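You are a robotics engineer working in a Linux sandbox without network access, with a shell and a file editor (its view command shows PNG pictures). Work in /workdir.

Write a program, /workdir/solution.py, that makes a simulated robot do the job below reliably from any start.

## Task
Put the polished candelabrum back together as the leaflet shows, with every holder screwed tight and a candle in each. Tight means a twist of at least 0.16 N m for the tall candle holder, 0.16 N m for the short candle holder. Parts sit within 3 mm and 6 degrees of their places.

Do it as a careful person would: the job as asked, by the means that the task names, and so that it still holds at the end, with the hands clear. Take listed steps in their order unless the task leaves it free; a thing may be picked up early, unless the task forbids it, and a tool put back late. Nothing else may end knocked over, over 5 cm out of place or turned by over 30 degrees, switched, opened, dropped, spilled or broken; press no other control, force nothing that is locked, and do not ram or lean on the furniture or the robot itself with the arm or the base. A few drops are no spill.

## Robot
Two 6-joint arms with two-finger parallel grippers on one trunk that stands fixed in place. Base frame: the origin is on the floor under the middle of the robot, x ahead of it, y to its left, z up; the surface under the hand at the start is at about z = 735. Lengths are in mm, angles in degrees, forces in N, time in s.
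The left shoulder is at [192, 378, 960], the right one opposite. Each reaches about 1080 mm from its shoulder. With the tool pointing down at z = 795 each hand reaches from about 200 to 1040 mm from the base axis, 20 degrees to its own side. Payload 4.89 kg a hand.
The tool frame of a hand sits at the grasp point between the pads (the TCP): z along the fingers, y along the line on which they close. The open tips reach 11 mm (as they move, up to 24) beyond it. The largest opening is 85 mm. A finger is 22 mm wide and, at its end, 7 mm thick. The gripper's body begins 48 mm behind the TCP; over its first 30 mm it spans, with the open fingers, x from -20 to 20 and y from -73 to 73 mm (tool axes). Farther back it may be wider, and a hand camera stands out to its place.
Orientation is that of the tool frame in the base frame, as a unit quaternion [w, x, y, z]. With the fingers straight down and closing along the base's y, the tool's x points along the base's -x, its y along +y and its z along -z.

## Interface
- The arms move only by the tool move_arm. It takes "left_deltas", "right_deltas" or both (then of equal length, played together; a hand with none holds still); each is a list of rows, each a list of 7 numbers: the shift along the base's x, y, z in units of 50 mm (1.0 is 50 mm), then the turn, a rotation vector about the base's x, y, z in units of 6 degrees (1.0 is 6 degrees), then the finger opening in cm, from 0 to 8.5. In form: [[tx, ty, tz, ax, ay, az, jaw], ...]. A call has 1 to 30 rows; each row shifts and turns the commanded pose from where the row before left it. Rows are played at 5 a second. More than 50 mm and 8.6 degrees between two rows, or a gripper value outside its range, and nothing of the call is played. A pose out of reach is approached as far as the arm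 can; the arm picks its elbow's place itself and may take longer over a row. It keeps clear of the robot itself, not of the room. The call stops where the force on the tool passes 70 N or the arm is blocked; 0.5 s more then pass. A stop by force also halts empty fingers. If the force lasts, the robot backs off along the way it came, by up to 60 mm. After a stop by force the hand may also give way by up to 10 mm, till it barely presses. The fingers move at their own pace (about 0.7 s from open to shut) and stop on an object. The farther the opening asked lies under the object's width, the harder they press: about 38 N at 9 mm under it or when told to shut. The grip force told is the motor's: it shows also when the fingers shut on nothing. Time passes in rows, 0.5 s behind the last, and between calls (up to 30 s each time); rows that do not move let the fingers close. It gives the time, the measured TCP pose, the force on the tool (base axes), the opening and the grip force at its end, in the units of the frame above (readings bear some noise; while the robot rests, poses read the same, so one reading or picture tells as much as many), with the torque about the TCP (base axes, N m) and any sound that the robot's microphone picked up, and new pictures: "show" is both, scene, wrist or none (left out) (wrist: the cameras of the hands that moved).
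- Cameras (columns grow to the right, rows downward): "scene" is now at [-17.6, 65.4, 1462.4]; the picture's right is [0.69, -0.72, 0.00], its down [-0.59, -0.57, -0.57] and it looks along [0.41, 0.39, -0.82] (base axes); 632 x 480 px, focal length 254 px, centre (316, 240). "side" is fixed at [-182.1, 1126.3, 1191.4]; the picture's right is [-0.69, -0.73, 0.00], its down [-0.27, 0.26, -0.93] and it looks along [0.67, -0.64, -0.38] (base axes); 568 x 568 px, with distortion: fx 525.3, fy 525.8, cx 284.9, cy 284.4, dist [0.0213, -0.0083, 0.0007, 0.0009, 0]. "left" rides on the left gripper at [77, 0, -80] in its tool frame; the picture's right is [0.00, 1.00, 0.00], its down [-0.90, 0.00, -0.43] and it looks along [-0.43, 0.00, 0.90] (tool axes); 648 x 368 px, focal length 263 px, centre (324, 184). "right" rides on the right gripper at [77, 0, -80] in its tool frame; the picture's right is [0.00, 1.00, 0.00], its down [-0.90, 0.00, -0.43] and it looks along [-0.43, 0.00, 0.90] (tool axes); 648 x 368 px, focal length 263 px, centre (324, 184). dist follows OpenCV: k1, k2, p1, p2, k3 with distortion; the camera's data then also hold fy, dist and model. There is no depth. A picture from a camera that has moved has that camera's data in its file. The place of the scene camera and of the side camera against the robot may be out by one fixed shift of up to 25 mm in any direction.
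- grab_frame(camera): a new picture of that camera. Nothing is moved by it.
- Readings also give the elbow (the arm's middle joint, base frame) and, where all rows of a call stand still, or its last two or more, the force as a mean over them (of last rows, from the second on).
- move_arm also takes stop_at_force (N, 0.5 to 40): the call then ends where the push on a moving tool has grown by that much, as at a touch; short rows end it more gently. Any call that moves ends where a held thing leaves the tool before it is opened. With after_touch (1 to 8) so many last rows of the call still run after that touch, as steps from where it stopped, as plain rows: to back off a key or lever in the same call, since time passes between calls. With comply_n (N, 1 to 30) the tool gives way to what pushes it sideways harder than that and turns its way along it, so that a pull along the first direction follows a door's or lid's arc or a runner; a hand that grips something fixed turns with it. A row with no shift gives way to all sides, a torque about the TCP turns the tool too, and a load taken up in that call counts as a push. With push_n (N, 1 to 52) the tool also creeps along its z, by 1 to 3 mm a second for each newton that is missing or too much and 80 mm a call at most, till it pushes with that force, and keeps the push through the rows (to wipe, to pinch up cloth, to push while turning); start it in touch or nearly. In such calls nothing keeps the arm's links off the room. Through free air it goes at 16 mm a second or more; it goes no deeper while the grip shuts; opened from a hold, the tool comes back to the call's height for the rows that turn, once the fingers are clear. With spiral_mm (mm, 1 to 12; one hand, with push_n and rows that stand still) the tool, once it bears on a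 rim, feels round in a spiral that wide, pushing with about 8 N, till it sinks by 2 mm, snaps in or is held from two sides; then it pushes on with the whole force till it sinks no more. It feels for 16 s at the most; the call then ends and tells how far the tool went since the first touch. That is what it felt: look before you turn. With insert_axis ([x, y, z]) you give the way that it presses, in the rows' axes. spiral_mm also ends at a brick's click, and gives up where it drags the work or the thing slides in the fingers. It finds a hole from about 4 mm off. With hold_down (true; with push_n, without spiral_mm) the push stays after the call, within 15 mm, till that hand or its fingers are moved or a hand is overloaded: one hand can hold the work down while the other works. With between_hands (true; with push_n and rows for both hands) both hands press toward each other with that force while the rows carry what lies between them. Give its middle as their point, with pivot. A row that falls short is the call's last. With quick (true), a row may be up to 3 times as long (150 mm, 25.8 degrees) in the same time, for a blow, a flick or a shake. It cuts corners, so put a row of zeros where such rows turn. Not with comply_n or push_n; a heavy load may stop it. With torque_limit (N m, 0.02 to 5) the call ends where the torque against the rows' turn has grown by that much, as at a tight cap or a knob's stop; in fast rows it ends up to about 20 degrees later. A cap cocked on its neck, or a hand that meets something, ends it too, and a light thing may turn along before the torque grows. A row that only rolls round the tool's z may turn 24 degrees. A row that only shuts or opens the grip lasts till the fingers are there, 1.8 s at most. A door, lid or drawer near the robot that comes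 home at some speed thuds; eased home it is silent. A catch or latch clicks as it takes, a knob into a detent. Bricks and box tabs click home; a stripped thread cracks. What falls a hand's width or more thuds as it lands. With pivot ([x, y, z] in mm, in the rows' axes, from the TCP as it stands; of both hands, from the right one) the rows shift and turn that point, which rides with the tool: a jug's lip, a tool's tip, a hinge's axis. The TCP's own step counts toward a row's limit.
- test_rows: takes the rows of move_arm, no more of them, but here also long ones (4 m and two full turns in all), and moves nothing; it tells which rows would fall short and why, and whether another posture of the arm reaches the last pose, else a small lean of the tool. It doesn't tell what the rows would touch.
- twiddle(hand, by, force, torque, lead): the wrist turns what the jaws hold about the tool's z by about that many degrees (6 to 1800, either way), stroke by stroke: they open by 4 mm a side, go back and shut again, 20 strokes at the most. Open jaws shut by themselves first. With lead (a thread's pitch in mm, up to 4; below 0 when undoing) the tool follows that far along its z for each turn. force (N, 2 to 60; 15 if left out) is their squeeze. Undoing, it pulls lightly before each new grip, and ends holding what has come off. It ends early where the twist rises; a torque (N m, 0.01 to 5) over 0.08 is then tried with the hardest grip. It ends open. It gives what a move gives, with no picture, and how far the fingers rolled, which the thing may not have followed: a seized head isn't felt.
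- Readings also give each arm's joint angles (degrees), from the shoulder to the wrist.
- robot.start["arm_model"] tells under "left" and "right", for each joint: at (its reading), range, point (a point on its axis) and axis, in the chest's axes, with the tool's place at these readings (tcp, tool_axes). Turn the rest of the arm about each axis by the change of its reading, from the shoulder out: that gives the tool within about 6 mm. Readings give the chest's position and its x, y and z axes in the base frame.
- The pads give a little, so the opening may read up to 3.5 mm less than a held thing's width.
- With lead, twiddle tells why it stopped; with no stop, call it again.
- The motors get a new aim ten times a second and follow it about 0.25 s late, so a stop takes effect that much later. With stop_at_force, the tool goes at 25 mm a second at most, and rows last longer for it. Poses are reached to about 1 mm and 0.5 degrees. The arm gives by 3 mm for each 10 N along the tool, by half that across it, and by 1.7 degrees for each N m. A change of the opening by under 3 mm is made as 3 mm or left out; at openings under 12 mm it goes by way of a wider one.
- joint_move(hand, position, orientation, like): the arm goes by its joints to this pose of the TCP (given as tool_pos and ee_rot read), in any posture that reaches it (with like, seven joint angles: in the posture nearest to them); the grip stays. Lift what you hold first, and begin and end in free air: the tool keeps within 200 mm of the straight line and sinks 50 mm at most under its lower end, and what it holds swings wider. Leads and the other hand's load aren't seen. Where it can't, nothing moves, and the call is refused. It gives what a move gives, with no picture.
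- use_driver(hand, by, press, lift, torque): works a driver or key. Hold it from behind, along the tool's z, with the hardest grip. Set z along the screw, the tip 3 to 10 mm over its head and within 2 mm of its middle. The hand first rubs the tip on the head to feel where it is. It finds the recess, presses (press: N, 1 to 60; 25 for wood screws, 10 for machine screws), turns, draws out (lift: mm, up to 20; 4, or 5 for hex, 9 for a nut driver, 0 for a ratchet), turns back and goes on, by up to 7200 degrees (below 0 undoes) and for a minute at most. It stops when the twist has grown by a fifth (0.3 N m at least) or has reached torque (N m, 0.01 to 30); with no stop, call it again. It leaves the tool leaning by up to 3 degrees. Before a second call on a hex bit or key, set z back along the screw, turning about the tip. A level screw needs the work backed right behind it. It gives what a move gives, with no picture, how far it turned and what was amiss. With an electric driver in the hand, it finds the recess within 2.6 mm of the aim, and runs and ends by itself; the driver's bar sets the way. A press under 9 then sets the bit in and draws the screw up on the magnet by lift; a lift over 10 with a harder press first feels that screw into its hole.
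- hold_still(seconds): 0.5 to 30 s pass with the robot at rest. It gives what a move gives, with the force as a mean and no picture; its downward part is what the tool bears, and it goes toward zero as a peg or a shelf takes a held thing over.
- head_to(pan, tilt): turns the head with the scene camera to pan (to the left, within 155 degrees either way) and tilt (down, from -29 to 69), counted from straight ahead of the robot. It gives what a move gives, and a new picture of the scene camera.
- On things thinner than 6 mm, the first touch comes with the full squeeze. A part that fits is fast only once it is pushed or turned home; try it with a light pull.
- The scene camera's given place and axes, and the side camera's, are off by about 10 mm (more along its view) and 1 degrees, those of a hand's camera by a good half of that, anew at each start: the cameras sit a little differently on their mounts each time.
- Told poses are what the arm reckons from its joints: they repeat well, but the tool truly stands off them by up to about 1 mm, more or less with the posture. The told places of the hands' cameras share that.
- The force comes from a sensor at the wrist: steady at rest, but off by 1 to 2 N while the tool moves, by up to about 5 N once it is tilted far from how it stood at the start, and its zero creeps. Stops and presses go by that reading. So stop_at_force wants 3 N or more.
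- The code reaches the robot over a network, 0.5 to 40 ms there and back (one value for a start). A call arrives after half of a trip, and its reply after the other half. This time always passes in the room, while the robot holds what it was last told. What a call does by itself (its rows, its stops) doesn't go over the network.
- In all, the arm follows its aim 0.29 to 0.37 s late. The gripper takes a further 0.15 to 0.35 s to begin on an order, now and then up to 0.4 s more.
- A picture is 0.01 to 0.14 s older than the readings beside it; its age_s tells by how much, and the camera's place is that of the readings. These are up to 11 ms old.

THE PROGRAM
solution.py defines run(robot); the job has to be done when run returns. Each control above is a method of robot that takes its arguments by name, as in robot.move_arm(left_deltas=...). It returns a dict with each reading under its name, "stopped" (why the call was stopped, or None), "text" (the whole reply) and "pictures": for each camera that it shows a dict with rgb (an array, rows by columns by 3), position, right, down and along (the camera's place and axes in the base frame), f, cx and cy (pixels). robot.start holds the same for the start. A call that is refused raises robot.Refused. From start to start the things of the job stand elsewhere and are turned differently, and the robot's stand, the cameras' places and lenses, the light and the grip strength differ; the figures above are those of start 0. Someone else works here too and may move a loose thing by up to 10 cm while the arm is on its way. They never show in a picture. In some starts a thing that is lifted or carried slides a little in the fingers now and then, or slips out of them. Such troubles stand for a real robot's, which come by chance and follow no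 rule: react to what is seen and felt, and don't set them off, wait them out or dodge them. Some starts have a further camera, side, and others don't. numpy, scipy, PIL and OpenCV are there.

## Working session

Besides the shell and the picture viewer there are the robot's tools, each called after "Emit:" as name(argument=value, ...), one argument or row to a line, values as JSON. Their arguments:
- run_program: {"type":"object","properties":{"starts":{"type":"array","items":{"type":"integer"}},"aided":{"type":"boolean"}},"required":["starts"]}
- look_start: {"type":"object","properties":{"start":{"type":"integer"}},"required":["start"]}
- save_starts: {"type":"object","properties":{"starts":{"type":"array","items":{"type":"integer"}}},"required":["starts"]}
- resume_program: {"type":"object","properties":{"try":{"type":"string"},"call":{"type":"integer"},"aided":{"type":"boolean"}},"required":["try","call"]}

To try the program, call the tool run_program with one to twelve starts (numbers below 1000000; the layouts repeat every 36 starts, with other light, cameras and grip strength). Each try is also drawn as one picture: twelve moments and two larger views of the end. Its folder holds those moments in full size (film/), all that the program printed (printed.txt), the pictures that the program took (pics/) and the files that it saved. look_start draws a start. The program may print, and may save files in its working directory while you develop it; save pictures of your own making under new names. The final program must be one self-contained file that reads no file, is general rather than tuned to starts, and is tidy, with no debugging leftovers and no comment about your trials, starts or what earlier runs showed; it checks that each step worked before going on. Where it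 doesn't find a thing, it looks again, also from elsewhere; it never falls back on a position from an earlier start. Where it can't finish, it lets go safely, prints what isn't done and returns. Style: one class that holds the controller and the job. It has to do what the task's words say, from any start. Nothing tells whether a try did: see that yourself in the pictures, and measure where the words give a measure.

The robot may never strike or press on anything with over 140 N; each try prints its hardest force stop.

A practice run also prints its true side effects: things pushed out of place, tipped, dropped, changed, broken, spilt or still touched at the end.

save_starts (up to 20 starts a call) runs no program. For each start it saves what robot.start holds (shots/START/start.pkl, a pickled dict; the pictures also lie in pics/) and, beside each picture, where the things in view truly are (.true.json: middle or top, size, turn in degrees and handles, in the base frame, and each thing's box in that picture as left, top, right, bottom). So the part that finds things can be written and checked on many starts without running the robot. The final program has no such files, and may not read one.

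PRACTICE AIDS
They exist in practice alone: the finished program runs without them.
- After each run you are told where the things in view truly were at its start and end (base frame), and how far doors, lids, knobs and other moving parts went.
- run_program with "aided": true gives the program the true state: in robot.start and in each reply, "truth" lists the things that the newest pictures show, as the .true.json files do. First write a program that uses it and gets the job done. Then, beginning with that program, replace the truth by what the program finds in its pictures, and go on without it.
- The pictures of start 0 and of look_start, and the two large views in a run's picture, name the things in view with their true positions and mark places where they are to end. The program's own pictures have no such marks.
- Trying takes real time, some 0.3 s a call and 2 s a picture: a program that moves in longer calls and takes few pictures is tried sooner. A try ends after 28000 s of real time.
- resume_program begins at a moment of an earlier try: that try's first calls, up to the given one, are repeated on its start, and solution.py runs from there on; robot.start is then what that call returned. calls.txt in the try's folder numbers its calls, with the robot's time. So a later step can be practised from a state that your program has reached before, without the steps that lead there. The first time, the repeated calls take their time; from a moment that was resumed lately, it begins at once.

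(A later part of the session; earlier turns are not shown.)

```bash
cd /workdir && cat src/20_see.py
```

```text
    # ------------------------------------------------------------------ pictures

    def picture(self, camera):
        """A new picture, with the camera's place as told and the hand's pose beside it."""
        data = self.robot.grab_frame(camera=camera)["pictures"][camera]
        left, _, right = np.linalg.svd(np.stack([data["right"], data["down"], data["along"]], 1))
        view = SimpleNamespace(camera=camera, rgb=np.asarray(data["rgb"]), focal=float(data["f"]),
                               middle=np.array([data["cx"], data["cy"]]) - 0.5,
                               told_at=np.array(data["position"], float), told_axes=left @ right, opening=None, maps={})
        if camera in HANDS:
            view.opening = self.reading[f"{camera}_grip_width"]
            view.tcp, view.tool = self.pose(camera)[:3], self.measured_axes(camera)
        return self.aim(view, self.mount.get(camera, np.zeros(6)))

    @staticmethod
    def aim(view, mount):
        """Corrects the camera's told place and axes for the way it sits on its mount."""
        view.at = view.told_at + view.told_axes @ mount[:3]
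        view.axes = view.told_axes @ Rotation.from_rotvec(mount[3:6], degrees=True).as_matrix()
        return view

    @staticmethod
    def project(view, points):
        local = (points - view.at) @ view.axes
        return view.middle + view.focal * local[..., :2] / np.maximum(local[..., 2:], 1.0)

    @staticmethod
    def rays(view, pixels):
        flat = (pixels - view.middle) / view.focal
        rays = np.concatenate([flat, np.ones(flat.shape[:-1] + (1,))], -1) @ view.axes.T
        return rays / np.linalg.norm(rays, axis=-1, keepdims=True)

    def unproject(self, view, pixels, z):
        rays = self.rays(view, pixels)
        return view.at + rays * (z - view.at[2]) / np.minimum(rays[..., 2:], -1e-3)

    def sample(self, view, image, points, kind=cv2.INTER_LINEAR):
        """The image's values where the points (rows by columns by 3) appear; zero outside it."""
        pixels = np.clip(self.project(view, points), -9.0, 9999.0).astype(np.float32)
        return cv2.remap(image, pixels[..., 0], pixels[..., 1], kind)

    def grid(self, centre, yaw, half, pitch):
        """A level grid of points: rows run along the heading, columns to its left."""
        x, y = (np.arange(-h, h + pitch / 2, pitch) for h in half)
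        return centre + x[:, None, None] * self.heading(yaw) + y[None, :, None] * self.heading(yaw + 90.0)

    def unhidden(self, view, margin=2):
        """1 where the picture shows something other than its own hand's fingers."""
        mask = np.ones(view.rgb.shape[:2], np.uint8)
        if view.opening is not None:
            tip, half = self.tip_reach(view.opening), view.opening / 2
            blocks = (((12, -1, 14, tip + 1), (12, -1, 14, tip - 38)),
                      ((15, -2, 22, tip - 35), (18, -2, 36, tip - 46)),
                      ((18, -2, 36, tip - 44), (21, -half, 75 - half, -50)),
                      ((21, -half, 75 - half, -47), (21, -half, 75 - half, -80)))
            for side, block in itertools.product((-1, 1), blocks):
                corners = np.array([(x, side * (half + y), z) for wide, inner, outer, z in block
                                    for x in (-wide, wide) for y in (inner, outer)])
                pixels = self.project(view, view.tcp + corners @ view.tool.T)
                cv2.fillConvexPoly(mask, cv2.convexHull(np.round(pixels).astype(np.int32)), 0)
        return cv2.erode(mask, np.ones((2 * margin + 1,) * 2, np.uint8), borderValue=0)

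    def colours(self, view, blur):
        """The picture's red and blue against its green (as logarithms), and the green itself."""
        rgb = cv2.GaussianBlur(view.rgb.astype(np.float32), (0, 0), blur) + 6.0
        red, blue = (np.log(rgb[..., channel] / rgb[..., 1]) - cast
                     for channel, cast in zip((0, 2), self.cast[view.camera]))
        return red, blue, rgb[..., 1]

    def balance(self, views):
        """Learns a camera's colour cast from the bright and nearly colourless things that it sees."""
        camera, tints = views[0].camera, []
        self.cast[camera] = (0.0, 0.0)
        for view in views:
            colours = np.dstack(self.colours(view, 1.0)) * self.unhidden(view)[..., None]
            if camera in HANDS:
                colours = self.sample(view, colours, self.grid(self.mat.centre + MAT_Z * UP, self.mat.yaw,
                                                               MAT_HALF - 40.0, 2.0), cv2.INTER_NEAREST)
            colours = colours.reshape(-1, 3)
            tints.append(colours[(colours[:, 2] > 125) & (colours[:, 2] < 235) & (np.abs(colours[:, :2]) < 0.13).all(1), :2])
        tints = np.vstack(tints)
        if len(tints) > 200:
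            cast = np.median(tints, 0)
            for _ in range(3):
                cast = np.median(tints[np.argsort(np.abs(tints - cast).sum(1))[:len(tints) // 2]], 0)
            self.cast[camera] = tuple(map(float, cast))

    def feltness(self, view, blur):
        """Above about 0.25 on the wine-red felt, near zero or below on wood, metal and paper."""
        red, blue, _ = self.colours(view, blur)
        return np.minimum(red + blue, 0.3 + 5.0 * blue) * self.unhidden(view)

    # ------------------------------------------------------------------ the table

    def mosaic(self, scenes, points):
        """The mean of the views' maps at the points, nearer views counting more, and their weight."""
        total, weight = 0.0, 0.02
        for view, image in scenes:
            values = self.sample(view, image, points)
            trust = (300.0 / np.linalg.norm(points - view.at, axis=-1)) ** 2 * (values != 0)
            total, weight = total + trust * values, weight + trust
        return (total / weight).astype(np.float32), weight

    def find_mat(self, views, middle, half, pitch, yaws):
        """The felt rectangle's middle and heading, searched for around a place."""
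        scenes = [(view, np.clip((self.feltness(view, 1.2) - 0.17) / 0.1, -1.0, 1.0) * self.unhidden(view))
                  for view in views]
        middle = middle * [1, 1, 0] + MAT_Z * UP
        felt = self.mosaic(scenes, self.grid(middle, 0.0, (half, half), pitch))[0]
        if views[0].camera not in HANDS:
            felt = np.maximum(felt, -0.3)
        centre, size = (len(felt) - 1) / 2, tuple(2 * (MAT_HALF[::-1] / pitch).astype(int) + 1)
        fits = []
        for yaw in yaws:
            turned = cv2.warpAffine(felt, cv2.getRotationMatrix2D((centre, centre), -yaw, 1.0), felt.shape)
            _, score, _, (column, row) = cv2.minMaxLoc(cv2.boxFilter(turned, -1, size))
            place = middle * [1, 1, 0] + self.spin(yaw) @ [pitch * (row - centre), pitch * (column - centre), 0.0]
            fits.append(SimpleNamespace(centre=place, score=score,
                                        yaw=yaw if place @ self.heading(yaw) > 0 else self.wrap(yaw + 180.0)))
        return max(fits, key=lambda fit: fit.score)

    def find_leaflet(self, views):
        """The leaning leaflet as a box, from the plane on which two pictures of its print agree."""
        def plane(x, turn, pitch):
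            axes = self.part_axes(self.mat.yaw + turn, LEAFLET_LEAN)
            return (self.on_mat(x, 0.0, TABLE_Z) + np.arange(20.0, 290.0, pitch)[:, None, None] * axes[:, 2]
                    + np.arange(-450.0, 450.0, pitch)[None, :, None] * axes[:, 1])

        def agreement(x, turn):
            a, b = (self.sample(view, print_, plane(x, turn, 5.0)).ravel() for view, print_ in prints)
            a, b = a * (b != 0), b * (a != 0)
            return a @ b / np.sqrt((a @ a + 0.5) * (b @ b + 0.5)), x, turn

        prints, papers = [], []
        for view in views:
            red, blue, green = self.colours(view, 6.0)
            prints.append((view, np.log(self.colours(view, 2.0)[2] / green) * self.unhidden(view, 8) * (red < 0.12)))
            papers.append((view, np.where((red < 0.1) & (blue < -0.03), 1.0, -1.0) * self.unhidden(view)))
        _, x, turn = max(agreement(x, turn) for x in np.arange(170.0, 400.0, 6.0) for turn in np.arange(-36, 37, 3.0))
        score, x, turn = max(agreement(x + dx, turn + more) for dx in np.arange(-6.0, 7.0) for more in np.arange(-3, 3.1, 0.5))
        if score < 0.3:
            return None
        points = plane(x, turn, 5.0)
        paper = self.mosaic(papers, points)[0].mean(0)
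        foot = points[0, np.convolve(paper, np.ones(int(LEAFLET_HALF[1] * 2 / 5.0)), "same").argmax()]
        axes = self.part_axes(self.mat.yaw + turn, LEAFLET_LEAN)
        return self.box(foot + axes @ [LEAFLET_HALF[0] - 1.0, 0.0, LEAFLET_HALF[2] - 25.0], self.mat.yaw + turn,
                        LEAFLET_HALF + [0.0, 12.0, 10.0], LEAFLET_LEAN)

    def felt_matches(self, views, centre, search):
        """Pairs of pixels that show the same bit of the felt's grain in two pictures."""
        points = self.grid(centre, 0.0, (190.0, 190.0), 1.0)
        grains, usable = [], []
        for view in views:
            grey = self.sample(view, view.rgb.astype(np.float32).mean(2), points, cv2.INTER_CUBIC)
            grains.append(cv2.GaussianBlur(grey, (0, 0), 0.7) - cv2.GaussianBlur(grey, (0, 0), 3.0))
            felt = self.sample(view, self.feltness(view, 2.0), points) > 0.2
            usable.append(cv2.erode(felt.astype(np.uint8), np.ones((31, 31), np.uint8), borderValue=0))
        matches, wide = [], 14 + search
        for a, b in itertools.combinations(range(len(views)), 2):
            found = []
            for row, column in itertools.product(range(wide, len(points) - wide, 16), repeat=2):
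                if not (usable[a][row, column] and usable[b][row, column]):
                    continue
                fit = cv2.matchTemplate(grains[b][row - wide:row + wide + 1, column - wide:column + wide + 1],
                                        grains[a][row - 14:row + 15, column - 14:column + 15], cv2.TM_CCOEFF_NORMED)
                _, peak, _, (u, v) = cv2.minMaxLoc(fit)
                if peak > 0.45 and 0 < min(u, v) and max(u, v) < 2 * search:
                    shift = [v + self.peak_offset(*fit[v - 1:v + 2, u]) - search,
                             u + self.peak_offset(*fit[v, u - 1:u + 2]) - search, 0.0]
                    found.append([points[row, column], points[row, column] + shift])
            if len(found) >= 6:
                found = np.array(found)
                shifts = found[:, 1] - found[:, 0]
                agreed = np.linalg.norm(shifts - np.median(shifts, 0), axis=1) < 1.0 + search / 5
                if agreed.sum() >= max(6, len(found) / 2):
                    matches.append((views[a], self.project(views[a], found[agreed, 0]),
                                    views[b], self.project(views[b], found[agreed, 1])))
        return matches

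    @staticmethod
    def peak_offset(before, peak, after):
        return 0.5 * (before - after) / np.minimum(before + after - 2 * peak, -1e-9)

    def fit_mount(self, views, centre):
        """How the camera sits on its hand, such that its pictures agree on the felt; None if unsure."""
        def misfit(mount):
            for view in views:
                self.aim(view, mount)
            apart = [(self.unproject(a, in_a, MAT_Z) - self.unproject(b, in_b, MAT_Z))[:, :2].ravel()
                     for a, in_a, b, in_b in matches]
            return np.concatenate(apart + [mount / [20, 20, 20, 1.5, 1.5, 1.5]])

        mount = self.mount[views[0].camera]
        for search in (24, 4):
            matches = self.felt_matches([self.aim(view, mount) for view in views], centre, search)
            if len(matches) < 4:
                return None
            fit = least_squares(misfit, mount, loss="soft_l1", f_scale=0.3)
            mount = fit.x
        misfit(mount)
        self.note('mount', mount.round(2), 'pairs', len(matches), 'n', len(fit.fun) // 2, 'res', np.median(np.abs(fit.fun)).round(2))  #DEV
        return mount if np.median(np.abs(fit.fun)) < 0.5 else None

    def view_poses(self, target, distance, yaws, pitches):
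        """Hand poses from which the camera looks at the target, by heading and pitch."""
        poses = np.array([[0.0, 0.0, 0.0, yaw, 64.5 - pitch] for yaw in yaws for pitch in pitches])
        poses[:, :3] = target - self.tool_axes(poses) @ (CAMERA_AT + distance * CAMERA_AXES[:, 2])
        return poses

    def look_from(self, hand, poses, costs):
        """Takes a picture from the cheapest of the poses that the hand can get to; None if there is none."""
        self.rest(self.other(hand))
        gaps = self.clearance(hand, poses, self.reading[f"{hand}_grip_width"], self.solids(), self.load_balls(hand))
        for index in [index for index in np.argsort(costs) if gaps[index] > 12.0][:6]:
            way = self.route(hand, poses[index])
            if way:
                self.travel(hand, poses[index], way)
                return self.picture(hand)
        return None

    def calibrate(self, hand):
        """Looks at the felt from several sides to learn how this hand's camera sits."""
        root = self.arms[hand].root
        spots = [self.on_mat(x, y) for x in (-70.0, 0.0) for y in (-300.0, -200.0, 180.0, 260.0)]
        spots.sort(key=lambda spot: abs(np.linalg.norm((spot - root)[:2]) - 560.0))
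        taken = []
        for spot in spots[:3]:
            ahead, views = self.bearing(spot - root), []
            for turn, pitch, distance in ((-80, 64, 300), (-20, 50, 290), (20, 88, 290), (80, 64, 270)):
                poses = self.view_poses(spot, distance, ahead + turn + np.arange(-30, 31, 10),
                                        pitch + np.arange(-18, 10, 9))
                views.append(self.look_from(hand, poses, np.hypot(poses[:, 3] - ahead - turn,
                                                                  3 * (64.5 - poses[:, 4] - pitch))))
            taken += [view for view in views if view]
            if not taken:
                continue
            self.balance(taken)
            mount = self.fit_mount(taken, spot)
            if mount is not None:
                self.mount[hand] = mount
                return taken
        raise RuntimeError(f"the {hand} camera could not be calibrated on the felt")
```

```bash
cd /workdir && cat src/30_parts.py; cat dev/collect.py dd.py build.sh
```

```text
    # ------------------------------------------------------------------ the parts' shapes

    @staticmethod
    def lathe(outline):
        """Points about 1 mm apart on a turned surface, each with its outward normal."""
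        rings = []
        for (r0, z0), (r1, z1) in zip(outline, outline[1:]):
            length = np.hypot(r1 - r0, z1 - z0)
            for share in (np.arange(np.ceil(length)) + 0.5) / np.ceil(length):
                r, z = r0 + share * (r1 - r0), z0 + share * (z1 - z0)
                angles = np.linspace(0, 2 * np.pi, int(2 * np.pi * r) + 3, endpoint=False)
                c, s, out, up = np.cos(angles), np.sin(angles), (z1 - z0) / length, (r0 - r1) / length
                rings.append(np.stack([r * c, r * s, z + 0 * c, out * c, out * s, up + 0 * c], 1))
        return np.vstack(rings)

    def shape(self, kind):
        """The surface of a kind of part, with the origin under its middle."""
        pieces = [self.lathe(KINDS[kind].outline)]
        if kind == "base":
            plate = self.grid(6.0 * UP, 0.0, (BASE_HALF - 0.5,) * 2, 1.0).reshape(-1, 3)
            plate = plate[np.hypot(plate[:, 0], plate[:, 1]) > 53.0]
            pieces.append(np.hstack([plate, np.tile(UP, (len(plate), 1))]))
        if kind == "branch":
            arm = [self.lathe(ARM_END) + [ARM_REACH, 0, 0, 0, 0, 0]]
            curve = np.array([(r, 0.0, z) for r, z in ARM_CURVE])
            for start, end in zip(curve, curve[1:]):
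                length = np.linalg.norm(end - start)
                tube = self.lathe([(4.5, 0), (4.5, length)]).reshape(-1, 2, 3) @ self.axes_along((end - start) / length).T
                arm.append((tube + [start, 0 * start]).reshape(-1, 6))
            arm = np.vstack(arm).reshape(-1, 2, 3)
            pieces += [(arm @ self.spin(yaw).T).reshape(-1, 6) for yaw in (0, 90, 180, 270)]
        points, normals = np.hsplit(np.vstack(pieces).astype(np.float32), 2)
        hollow = "holder" in kind and ((points * normals)[:, :2].sum(1) < -1.0) | (
            (np.hypot(points[:, 0], points[:, 1]) < 11.5) & (points[:, 2] > points[:, 2].max() - 19))
        return SimpleNamespace(points=points, normals=normals, plain=hollow | np.full(len(points), kind == "candle"),
                               height=points[:, 2].max(), radius=np.hypot(points[:, 0], points[:, 1]).max())

    def part_axes(self, yaw, tilt):
        """The axes of a part whose top leans by tilt toward the heading yaw."""
        return self.spin(yaw) @ Rotation.from_euler("y", tilt, degrees=True).as_matrix()

    def ground(self, points):
        return np.where((np.abs(self.in_mat_axes(points)[..., :2]) < MAT_HALF).all(-1), MAT_Z, TABLE_Z)

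    def put(self, kind, middle, yaw=0.0, tilt=0.0, z=None):
        """A part with its middle over the given place: resting on the table, or with its foot at z."""
        shape, axes = self.shapes[kind], self.part_axes(yaw, tilt)
        foot = np.array([middle[0], middle[1], 0.0]) - axes[:, 2] * shape.height / 2 * [1, 1, 0]
        if z is None:
            points = foot + shape.points[::3] @ axes.T
            foot[2] = MAT_Z if kind in ("base", "branch") else (self.ground(points) - points[:, 2]).max()
        else:
            foot[2] = z
        return SimpleNamespace(kind=kind, foot=foot, middle=foot + axes[:, 2] * shape.height / 2, axes=axes,
                               yaw=yaw, tilt=tilt, z=z, gain=0.0, match=0.0, merit=0.0)

    # ------------------------------------------------------------------ finding parts

    def evidence(self, view, kind):
        """Per pixel, from -1 to 1: how much it looks like that kind of part; 0 where it is hidden."""
        key = "ivory" if kind == "candle" else "silver"
        if key not in view.maps:
            red, blue, green = self.colours(view, 0.7)
            if key == "silver":
                warmth = (np.exp(red) - np.minimum(1.0, np.exp(blue))) * green / (green + 54.0)
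                likeness = np.clip((0.05 - warmth) / 0.03, -1.0, np.clip(green / 70.0, 0.5, 1.0))
                mirrored_wood = self.on_felt(view) & (red + 3.0 * blue < 0.05) & (blue < -0.03)
                likeness[mirrored_wood] = np.maximum(likeness[mirrored_wood], -0.05)
            else:
                likeness = np.clip(np.min([(-0.118 - blue) / 0.015, (blue + 0.23) / 0.04, (0.13 - red) / 0.03], 0), -1.0, 1.0)
            view.maps[key] = (likeness * self.unhidden(view)).astype(np.float32)
        return view.maps[key]

    def on_felt(self, view):
        rows, columns = view.rgb.shape[:2]
        pixels = np.dstack(np.meshgrid(np.arange(columns), np.arange(rows)))
        return self.ground(self.unproject(view, pixels, MAT_Z)) == MAT_Z

    def sprite(self, part, view, cell=1.5):
        """Evenly spread points of the part that the camera sees, and how silvery each should look.

        Polished metal looks silvery only where it mirrors the room; elsewhere it mirrors the table.
        """
        shape = self.shapes[part.kind]
        eye = ((view.at - part.foot) @ part.axes).astype(np.float32)
        toward = eye - shape.points
        facing = (toward * shape.normals).sum(1)
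        front = np.flatnonzero(facing > 0)
        across = self.axes_along(eye / np.linalg.norm(eye)).astype(np.float32)
        local = toward[front] @ across
        scale = np.linalg.norm(eye) / cell / np.maximum(local[:, 2:], 1.0)
        cells = np.round(local[:, :2] * scale)
        order = np.argsort(local[:, 2])
        nearest = order[np.unique((cells[:, 0] * 4096 + cells[:, 1])[order], return_index=True)[1]]
        seen = front[nearest]
        points = eye - np.column_stack([cells[nearest] / scale[nearest], local[nearest, 2]]) @ across.T
        mirrored = (2 * facing[seen, None] * shape.normals[seen] - toward[seen]) @ part.axes[2]
        silvery = np.clip(0.6 + 2.5 * mirrored / np.linalg.norm(toward[seen], axis=1), 0.0, 1.0)
        area = (cell * (view.at[2] - MAT_Z) / max(view.at[2] - part.foot[2], 50.0)) ** 2
        return points, np.where(shape.plain[seen], 1.0 if part.kind == "candle" else 0.7, silvery) * area

    def cover(self, part, view, grow=0):
        """1 on the pixels that the part covers."""
        mask = np.zeros(view.rgb.shape[:2], np.uint8)
        points = part.foot + self.shapes[part.kind].points @ part.axes.T
        pixels = np.round(self.project(view, points[(points - view.at) @ view.axes[:, 2] > 30.0])).astype(int)
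        pixels = pixels[(pixels >= 0).all(1) & (pixels < mask.shape[::-1]).all(1)]
        mask[pixels[:, 1], pixels[:, 0]] = 1
        mask = cv2.morphologyEx(mask, cv2.MORPH_CLOSE, np.ones((5, 5), np.uint8))
        return cv2.dilate(mask, np.ones((2 * grow + 1,) * 2, np.uint8))

    def scenes(self, views, kind, others):
        """The views, each with its evidence for a kind of part, less what other parts account for."""
        scenes = []
        for view in views:
            evidence = self.evidence(view, kind).copy()
            for other in others:
                self.account_for(other, view, evidence)
            scenes.append((view, evidence))
        return scenes

    def account_for(self, part, view, evidence):
        evidence[self.cover(part, view, 1) > 0] = -0.15

    def nearest_scenes(self, scenes, place, count):
        """The few scenes that show the surroundings of a place best."""
        around = self.grid(place, 0.0, (20.0, 20.0), 10.0)
        worth = [(self.sample(view, evidence, around) != 0).mean() ** 2 * (view.at - place)[2]
                 / np.linalg.norm(view.at - place) ** 2 for view, evidence in scenes]
        return [scenes[index] for index in np.argsort(worth)[::-1][:count] if worth[index] > 0.3 * max(worth)]

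    def try_moves(self, part, scenes, sprites, shifts, turns=(0.0,)):
        """The silver that the part explains (mm² a view) when shifted and turned in each given way."""
        gains = np.zeros((len(turns), len(shifts)))
        for (view, evidence), (points, weights) in zip(scenes, sprites):
            lit = weights > 0
            offsets = part.foot - part.middle + points[lit] @ part.axes.T
            for row, turn in enumerate(turns):
                places = part.middle + offsets @ self.spin(turn).T + shifts[:, None]
                gains[row] += self.sample(view, evidence, places) @ weights[lit]
        return gains / max(len(scenes), 1)

    def best_move(self, part, scenes, reach, count, turn=0.0, cell=1.5):
        """The part at the best of a grid of nearby places and headings."""
        sprites = [self.sprite(part, view, cell) for view, _ in scenes]
        shifts = self.grid(np.zeros(3), 0.0, (reach, reach), 2 * reach / (count - 1)).reshape(-1, 3)
        turns = np.linspace(-turn, turn, 5) if turn else (0.0,)
        gains = self.try_moves(part, scenes, sprites, shifts, turns)
        row, column = np.unravel_index(gains.argmax(), gains.shape)
        moved = self.put(part.kind, part.middle + shifts[column], part.yaw + turns[row], part.tilt, part.z)
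        moved.gain = gains[row, column]
        shown = [(self.sample(view, evidence, (moved.foot + points @ moved.axes.T)[None]) != 0) @ weights
                 for (view, evidence), (points, weights) in zip(scenes, sprites)]
        moved.match = moved.gain / max(np.mean(shown) if shown else 0.0, 100.0)
        return moved

    def edges(self, view):
        """Per pixel, the strength and doubled direction of any edge, as a vector no longer than 1."""
        if "edges" not in view.maps:
            rgb = cv2.GaussianBlur(view.rgb.astype(np.float32), (0, 0), 0.8)
            du, dv = (cv2.Sobel(rgb, -1, *order, scale=1 / 8) for order in ((1, 0), (0, 1)))
            size = np.sqrt((du * du + dv * dv).sum(2))
            scale = self.unhidden(view, 0) / ((size + 0.1) * (size + 14.0))
            view.maps["edges"] = np.dstack([(du * du - dv * dv).sum(2) * scale, 2 * (du * dv).sum(2) * scale])
        return view.maps["edges"]

    def ring(self, centre, radius, axes=np.eye(3)):
        """Points along a circle, each with the circle's direction there."""
        angles = np.linspace(0, 2 * np.pi, int(3 * radius) + 16, endpoint=False)
        out = np.outer(np.cos(angles), axes[:, 0]) + np.outer(np.sin(angles), axes[:, 1])
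        return np.stack([centre + radius * out, np.cross(axes[:, 2], out)], 1)

    def edge_support(self, views, lines, shifts):
        """For each shift of the lines, how well edges in the pictures run along them, up to about 0.7."""
        support = np.zeros(len(shifts))
        for view in views:
            run = self.project(view, lines.sum(1)) - self.project(view, lines[:, 0])
            angles = 2 * np.arctan2(run[:, 1], run[:, 0])
            seen = self.sample(view, self.edges(view), lines[:, 0] + shifts[:, None], cv2.INTER_CUBIC)
            support -= (seen[..., 0] @ np.cos(angles) + seen[..., 1] @ np.sin(angles)) / len(lines)
        return support / len(views)

    def snap(self, views, lines, reach, axes=np.eye(3)):
        """The shift, along the first two axes, that lays the lines on edges, and their support there."""
        shift = np.zeros(3)
        for span, pitch in ((reach, 0.5), (0.5, 0.1)):
            shifts = shift + self.grid(np.zeros(3), 0.0, (span, span), pitch).reshape(-1, 3) @ axes.T
            support = self.edge_support(views, lines, shifts)
            shift = shifts[support.argmax()]
        return shift, support.max()

    def on_edge(self, part):
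        """Whether the part lies across the mat's edge, where it may lean any way."""
        points = part.foot + self.shapes[part.kind].points[::9] @ part.axes.T
        inside = (MAT_HALF - np.abs(self.in_mat_axes(points)[:, :2])).min(1)
        return part.z is None and part.kind not in ("base", "branch") and inside.min() < 0.0 < inside.max()

    def refine(self, part, scenes, reach=6.0):
        big = self.shapes[part.kind].radius > 40.0
        while reach > 0.4:
            turn = reach * (0.8 if big else 3.0) if big or part.tilt % 180 else 0.0
            part = self.best_move(part, scenes, reach, 5, turn, 2.5 if big else 1.5)
            if self.on_edge(part) and part.tilt % 180:
                part = max((self.best_move(self.put(part.kind, part.middle, part.yaw, part.tilt + lean * reach),
                                           scenes, reach / 2, 3) for lean in (0.0, -2.0, 2.0)),
                           key=lambda fit: fit.gain)
            reach *= 0.55
        return part

    def guesses(self, kind, place):
        """The ways in which a part of this kind may rest at a place."""
        if kind in ("base", "branch"):
            return [self.put(kind, place, yaw) for yaw in np.arange(0.0, 90.0, 7.5)]
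        guesses = [self.put(kind, place, yaw, tilt) for tilt in KINDS[kind].tilts
                   for yaw in (np.arange(0.0, 360.0, 22.5) if tilt % 180 else (0.0,))]
        if kind == "pan":
            guesses.append(self.put(kind, place, z=MAT_Z + 10.0))
        if kind not in ("pan", "candle") and self.on_edge(guesses[0]):
            guesses += [self.put(kind, place, self.mat.yaw + yaw, tilt)
                        for yaw in (0, 90, 180, 270) for tilt in (25.0, 50.0)]
        return guesses

    def rims(self, part):
        return np.vstack([self.ring(part.foot + z * part.axes[:, 2], radius, part.axes)
                          for radius, z in KINDS[part.kind].rims])

    def judge(self, part, scenes):
        """Gives a fit its merit: usual poses count more, and so do rims that show as clear edges."""
        part.merit = part.gain * (0.7 if part.tilt == 180 or (part.kind == "collar" and part.tilt > 60) else 1.0)
        if KINDS[part.kind].rims and part.tilt < 60:
            support = np.mean([self.snap([view], self.rims(part), 2.5)[1] for view, _ in scenes])
            part.merit += 700.0 * max(support - 0.3, 0.0)
        return part

    def identify(self, kinds, place, scenes, reach=12.0):
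        """The best fit of a part of one of these kinds within reach of a place."""
        fits = []
        for kind in kinds:
            cell = 4.0 if self.shapes[kind].radius > 40.0 else 2.5
            rough = [self.best_move(guess, scenes[:3], reach, int(reach / 2) + 1, cell=cell)
                     for guess in self.guesses(kind, place)]
            rough.sort(key=lambda fit: -fit.gain)
            upright = [fit for fit in rough[3:] if fit.tilt == 0][:1]
            fits += [self.judge(self.refine(fit, scenes), scenes) for fit in rough[:3] + upright
                     if fit.gain > max(0.5 * rough[0].gain, 0.0)]
        return max(fits, key=lambda fit: fit.merit, default=None)

    def plausible(self, fit):
        return fit is not None and fit.match > 0.15 and fit.merit > 5.0 * self.shapes[fit.kind].radius ** 1.3

    def spots(self, scenes, size, heights):
        """Places on the table where the views agree on a patch of about this size, the plainest first."""
        agreed = []
        for z in heights:
            points = self.grid(self.on_mat(60.0, 0.0, z), self.mat.yaw, (264.0, 510.0), 3.0)
            mean, weight = self.mosaic(scenes, points)
            agreed.append(cv2.GaussianBlur(mean, (0, 0), size / 12.0))
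        agreed = np.max(agreed, 0)
        peaks = (agreed == cv2.dilate(agreed, np.ones((9, 9), np.uint8))) & (agreed > 0.0) & (weight > 0.3)
        places = points[peaks][np.argsort(-agreed[peaks])] * [1, 1, 0] + 755.0 * UP
        local = (places - self.leaflet.centre) @ self.leaflet.axes
        return places[(local[:, 0] < -self.leaflet.half[0]) | (np.abs(local[:, 1]) > self.leaflet.half[1])]

    def of_kind(self, kind):
        return [part for part in self.parts if part.kind == kind]

    def missing(self, kinds=KINDS):
        return [kind for kind in kinds if len(self.of_kind(kind)) < KINDS[kind].count]

    def take_stock(self, views):
        """Searches the pictures for the parts whose places aren't known, the biggest kinds first."""
        for kinds, size, heights in ((["base"], 100, [752]), (["candle"], 18, [750, 790, 815]), (["pan"], 44, [748, 758]),
                                     (["branch"], 20, [784]), (SMALL_KINDS, 14, [750, 762, 774, 786, 798])):
            if not self.missing(kinds):
                continue
            scenes = self.scenes(views, kinds[0], self.parts)
            places = self.spots(scenes, size, heights)[:3 if size > 50 else 14]
            fits = {}
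            while self.missing(kinds):
                for index, place in enumerate(places):
                    if index not in fits:
                        fits[index] = self.identify(self.missing(kinds), place, self.nearest_scenes(scenes, place, 5))
                best = max(filter(self.plausible, fits.values()), key=lambda fit: fit.merit, default=None)
                if best is None:
                    break
                self.parts.append(best)
                for view, evidence in scenes:
                    self.account_for(best, view, evidence)
                fits = {index: fit for index, fit in fits.items() if fit is None or (
                    fit.kind in self.missing(kinds) and np.linalg.norm(fit.middle - best.middle) > 70.0)}

    def note(self,*a): print(f"[{self.reading['time_s']:.0f}]",*a)
    def load_balls(self,hand): return None
    def solids(self):
        y=self.mat.yaw
        return [self.box(self.on_mat(100,0,700),y,(320,600,35)),self.box(self.on_mat(0,0,735),y,(160,400,8)),
          self.box(self.on_mat(100,-220,795),y,(25,145,55)),self.rod(self.on_mat(-25,0),self.on_mat(-25,0,890),20),
          self.box(self.on_mat(0,0,770),y,(260,450,33)),
          self.box(self.on_mat(235+75+20,50,735+130),y,(20,400,160),30)]
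    def collect(self):
        import pickle
        v=self.picture('scene'); self.balance([v]); self.mat=self.find_mat([v])
        truth={(t['name'],tuple(t['centre'])):t for t in self.robot.start['truth']}
        for h in HANDS: self.rest(h)
        V={'scene':self.picture('scene')}
        self.balance([V['scene']]); self.mat=self.find_mat([V['scene']]); self.note(round(self.mat.score,2))
        V['survey']=[];V['close']=[]
        for h in HANDS[::-1]:
            try: V['cal'+h]=self.calibrate(h)
            except RuntimeError as e: self.note(e)
        for x,y in ((-90,-220),(170,-200),(170,40),(-90,40),(-90,300),(120,300)):
            t=self.on_mat(x,y); 
            for h in sorted(HANDS,key=lambda h:abs(np.linalg.norm((t-self.arms[h].root)[:2])-500)):
                poses=self.view_poses(t,310,self.mat.yaw+np.arange(-90,91,15),(55,64,72,80))
                v=self.look_from(h,poses,np.hypot(poses[:,3]-self.mat.yaw,3*(64.5-poses[:,4]-72)))
                if v: V['survey'].append(v); break
            else: self.note('no survey view',x,y)
        V['leaf']=[]
        for y,dy in ((-220,25),(220,-25)):
            t=self.on_mat(260,y*.6,790)
            for h in sorted(HANDS,key=lambda h:abs(np.linalg.norm((self.on_mat(0,y)-self.arms[h].root)[:2])-500)):
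                poses=self.view_poses(t,400,self.mat.yaw+np.arange(-60,61,10),(25,35,45,55))
                v=self.look_from(h,poses,np.hypot(poses[:,3]-self.mat.yaw-dy,2*(64.5-poses[:,4]-35)))
                if v: V['leaf'].append(v); break
        L=[t for t in truth.values() if 'pan' not in t['name'] and 'ivory' not in t['name']]
        L+=[t for t in truth.values() if 'pan' in t['name']][:1]+[t for t in truth.values() if 'ivory' in t['name']][:1]
        L.sort(key=lambda t:-self.in_mat_axes(np.array(t['centre']))[1])
        for t in L:
            c=np.array(t['centre'],float)
            for k,(dy,pit) in enumerate(((-35,80),(35,64))):
              for h in sorted(HANDS,key=lambda h:abs(np.linalg.norm((c-self.arms[h].root)[:2])-500)):
                poses=np.vstack([self.view_poses(c,d,self.mat.yaw+np.arange(-120,121,15),(55,64,72,80,88)) for d in (185,230)])
                v=self.look_from(h,poses,np.hypot(poses[:,3]-self.mat.yaw-dy,3*(64.5-poses[:,4]-pit))+poses[:,2]*2)
                if v: V['close'].append((t,v)); break
              else: self.note('no close view',t)
        V['cast']=self.cast;V['mount']=self.mount;V['mat']=self.mat;V['truth']=list(truth.values())
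        def pack(v):
            if isinstance(v,SimpleNamespace) and hasattr(v,'rgb'): v.rgb=cv2.imencode('.png',v.rgb)[1]
            elif isinstance(v,(list,tuple)): [pack(a) for a in v]
        pack(list(V.values()))
        pickle.dump(V,open('data.pkl','wb'))
def run(robot):
    CandelabrumJob(robot).collect()
import pickle,glob,time,numpy as np,cv2,importlib.util,sys,os
from types import SimpleNamespace
from mont import mont
np.set_printoptions(precision=2,suppress=True,linewidth=200)
def module(path='solution.py'):
    sp=importlib.util.spec_from_file_location('sol',path); m=importlib.util.module_from_spec(sp); sp.loader.exec_module(m); return m
S=module()
class Fake:
    def __init__(s,n): s.start=pickle.load(open(f'shots/{n%36}/start.pkl','rb'))
    def grab_frame(s,camera): return s.start
def runs(): return {int(f.split('start')[1].split('/')[0]):f for f in sorted(glob.glob('runs/*/data.pkl'))}
def data(n):
    V=pickle.load(open(runs()[n],'rb')); J=S.CandelabrumJob(Fake(n)); J.mount=V['mount']
    def un(v):
        if isinstance(v,SimpleNamespace) and hasattr(v,'rgb'):
            if v.rgb.ndim<3: v.rgb=cv2.imdecode(v.rgb,1)
            v.maps={}
            if v.camera in J.mount: J.aim(v,J.mount[v.camera])
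        elif isinstance(v,(list,tuple)): [un(a) for a in v]
    un(list(V.values()))
    pans=[t for t in V['truth'] if t['name']=='drip pan']; a=pans[0]['yaw']+90
    cs=[t['centre'] for t in V['truth'] if 'ivory' in t['name']]
    c=(np.mean([t['centre'] for t in pans],0)+J.spin(a)@[72.5,227.5,0]+np.mean(cs,0)+J.spin(a)@[-100,220,0])/2*[1,1,0]
    J.mat=V['truemat']=SimpleNamespace(centre=c,yaw=a)
    V['all']=V.get('calright',[])+V.get('calleft',[])+V['survey']+[v for t,v in V['close']]
    V['all']+=V.get('leaf',[])
    for h in S.HANDS: J.balance(V['cal'+h])
    J.balance([V['scene']])
    V['wide']=V['calright']+V['calleft']+V['survey']+V.get('leaf',[])
    return J,V
KN={'fluted column':'column','round collar':'collar','candelabrum branch':'branch','drip pan':'pan','ivory candle':'candle','tall candle holder':'tall holder','short candle holder':'short holder'}
def draw(J,v,parts,crop=None,zoom=1):
    im=v.rgb.copy()
    if zoom!=1: im=cv2.resize(im,None,fx=zoom,fy=zoom,interpolation=cv2.INTER_CUBIC)
    for p in parts:
        m=J.cover(p,v)
        if zoom!=1: m=(cv2.resize(m*255,None,fx=zoom,fy=zoom)>127).astype(np.uint8)
        cv2.drawContours(im,cv2.findContours(m,cv2.RETR_EXTERNAL,cv2.CHAIN_APPROX_NONE)[0],-1,(0,255,0),1)
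    if crop is not None:
        u,w=(J.project(v,crop[0])*zoom).astype(int); r=crop[1]*zoom
        im=cv2.copyMakeBorder(im,r,r,r,r,0); u=np.clip(u,0,im.shape[1]-2*r); w=np.clip(w,0,im.shape[0]-2*r); im=im[w:w+2*r,u:u+2*r]
    return np.ascontiguousarray(im[::-1,::-1] if v.camera!='scene' else im)

#!/bin/bash
cat src/00_head.py src/10_motion.py src/20_see.py src/30_parts.py "$@" > solution.py
```

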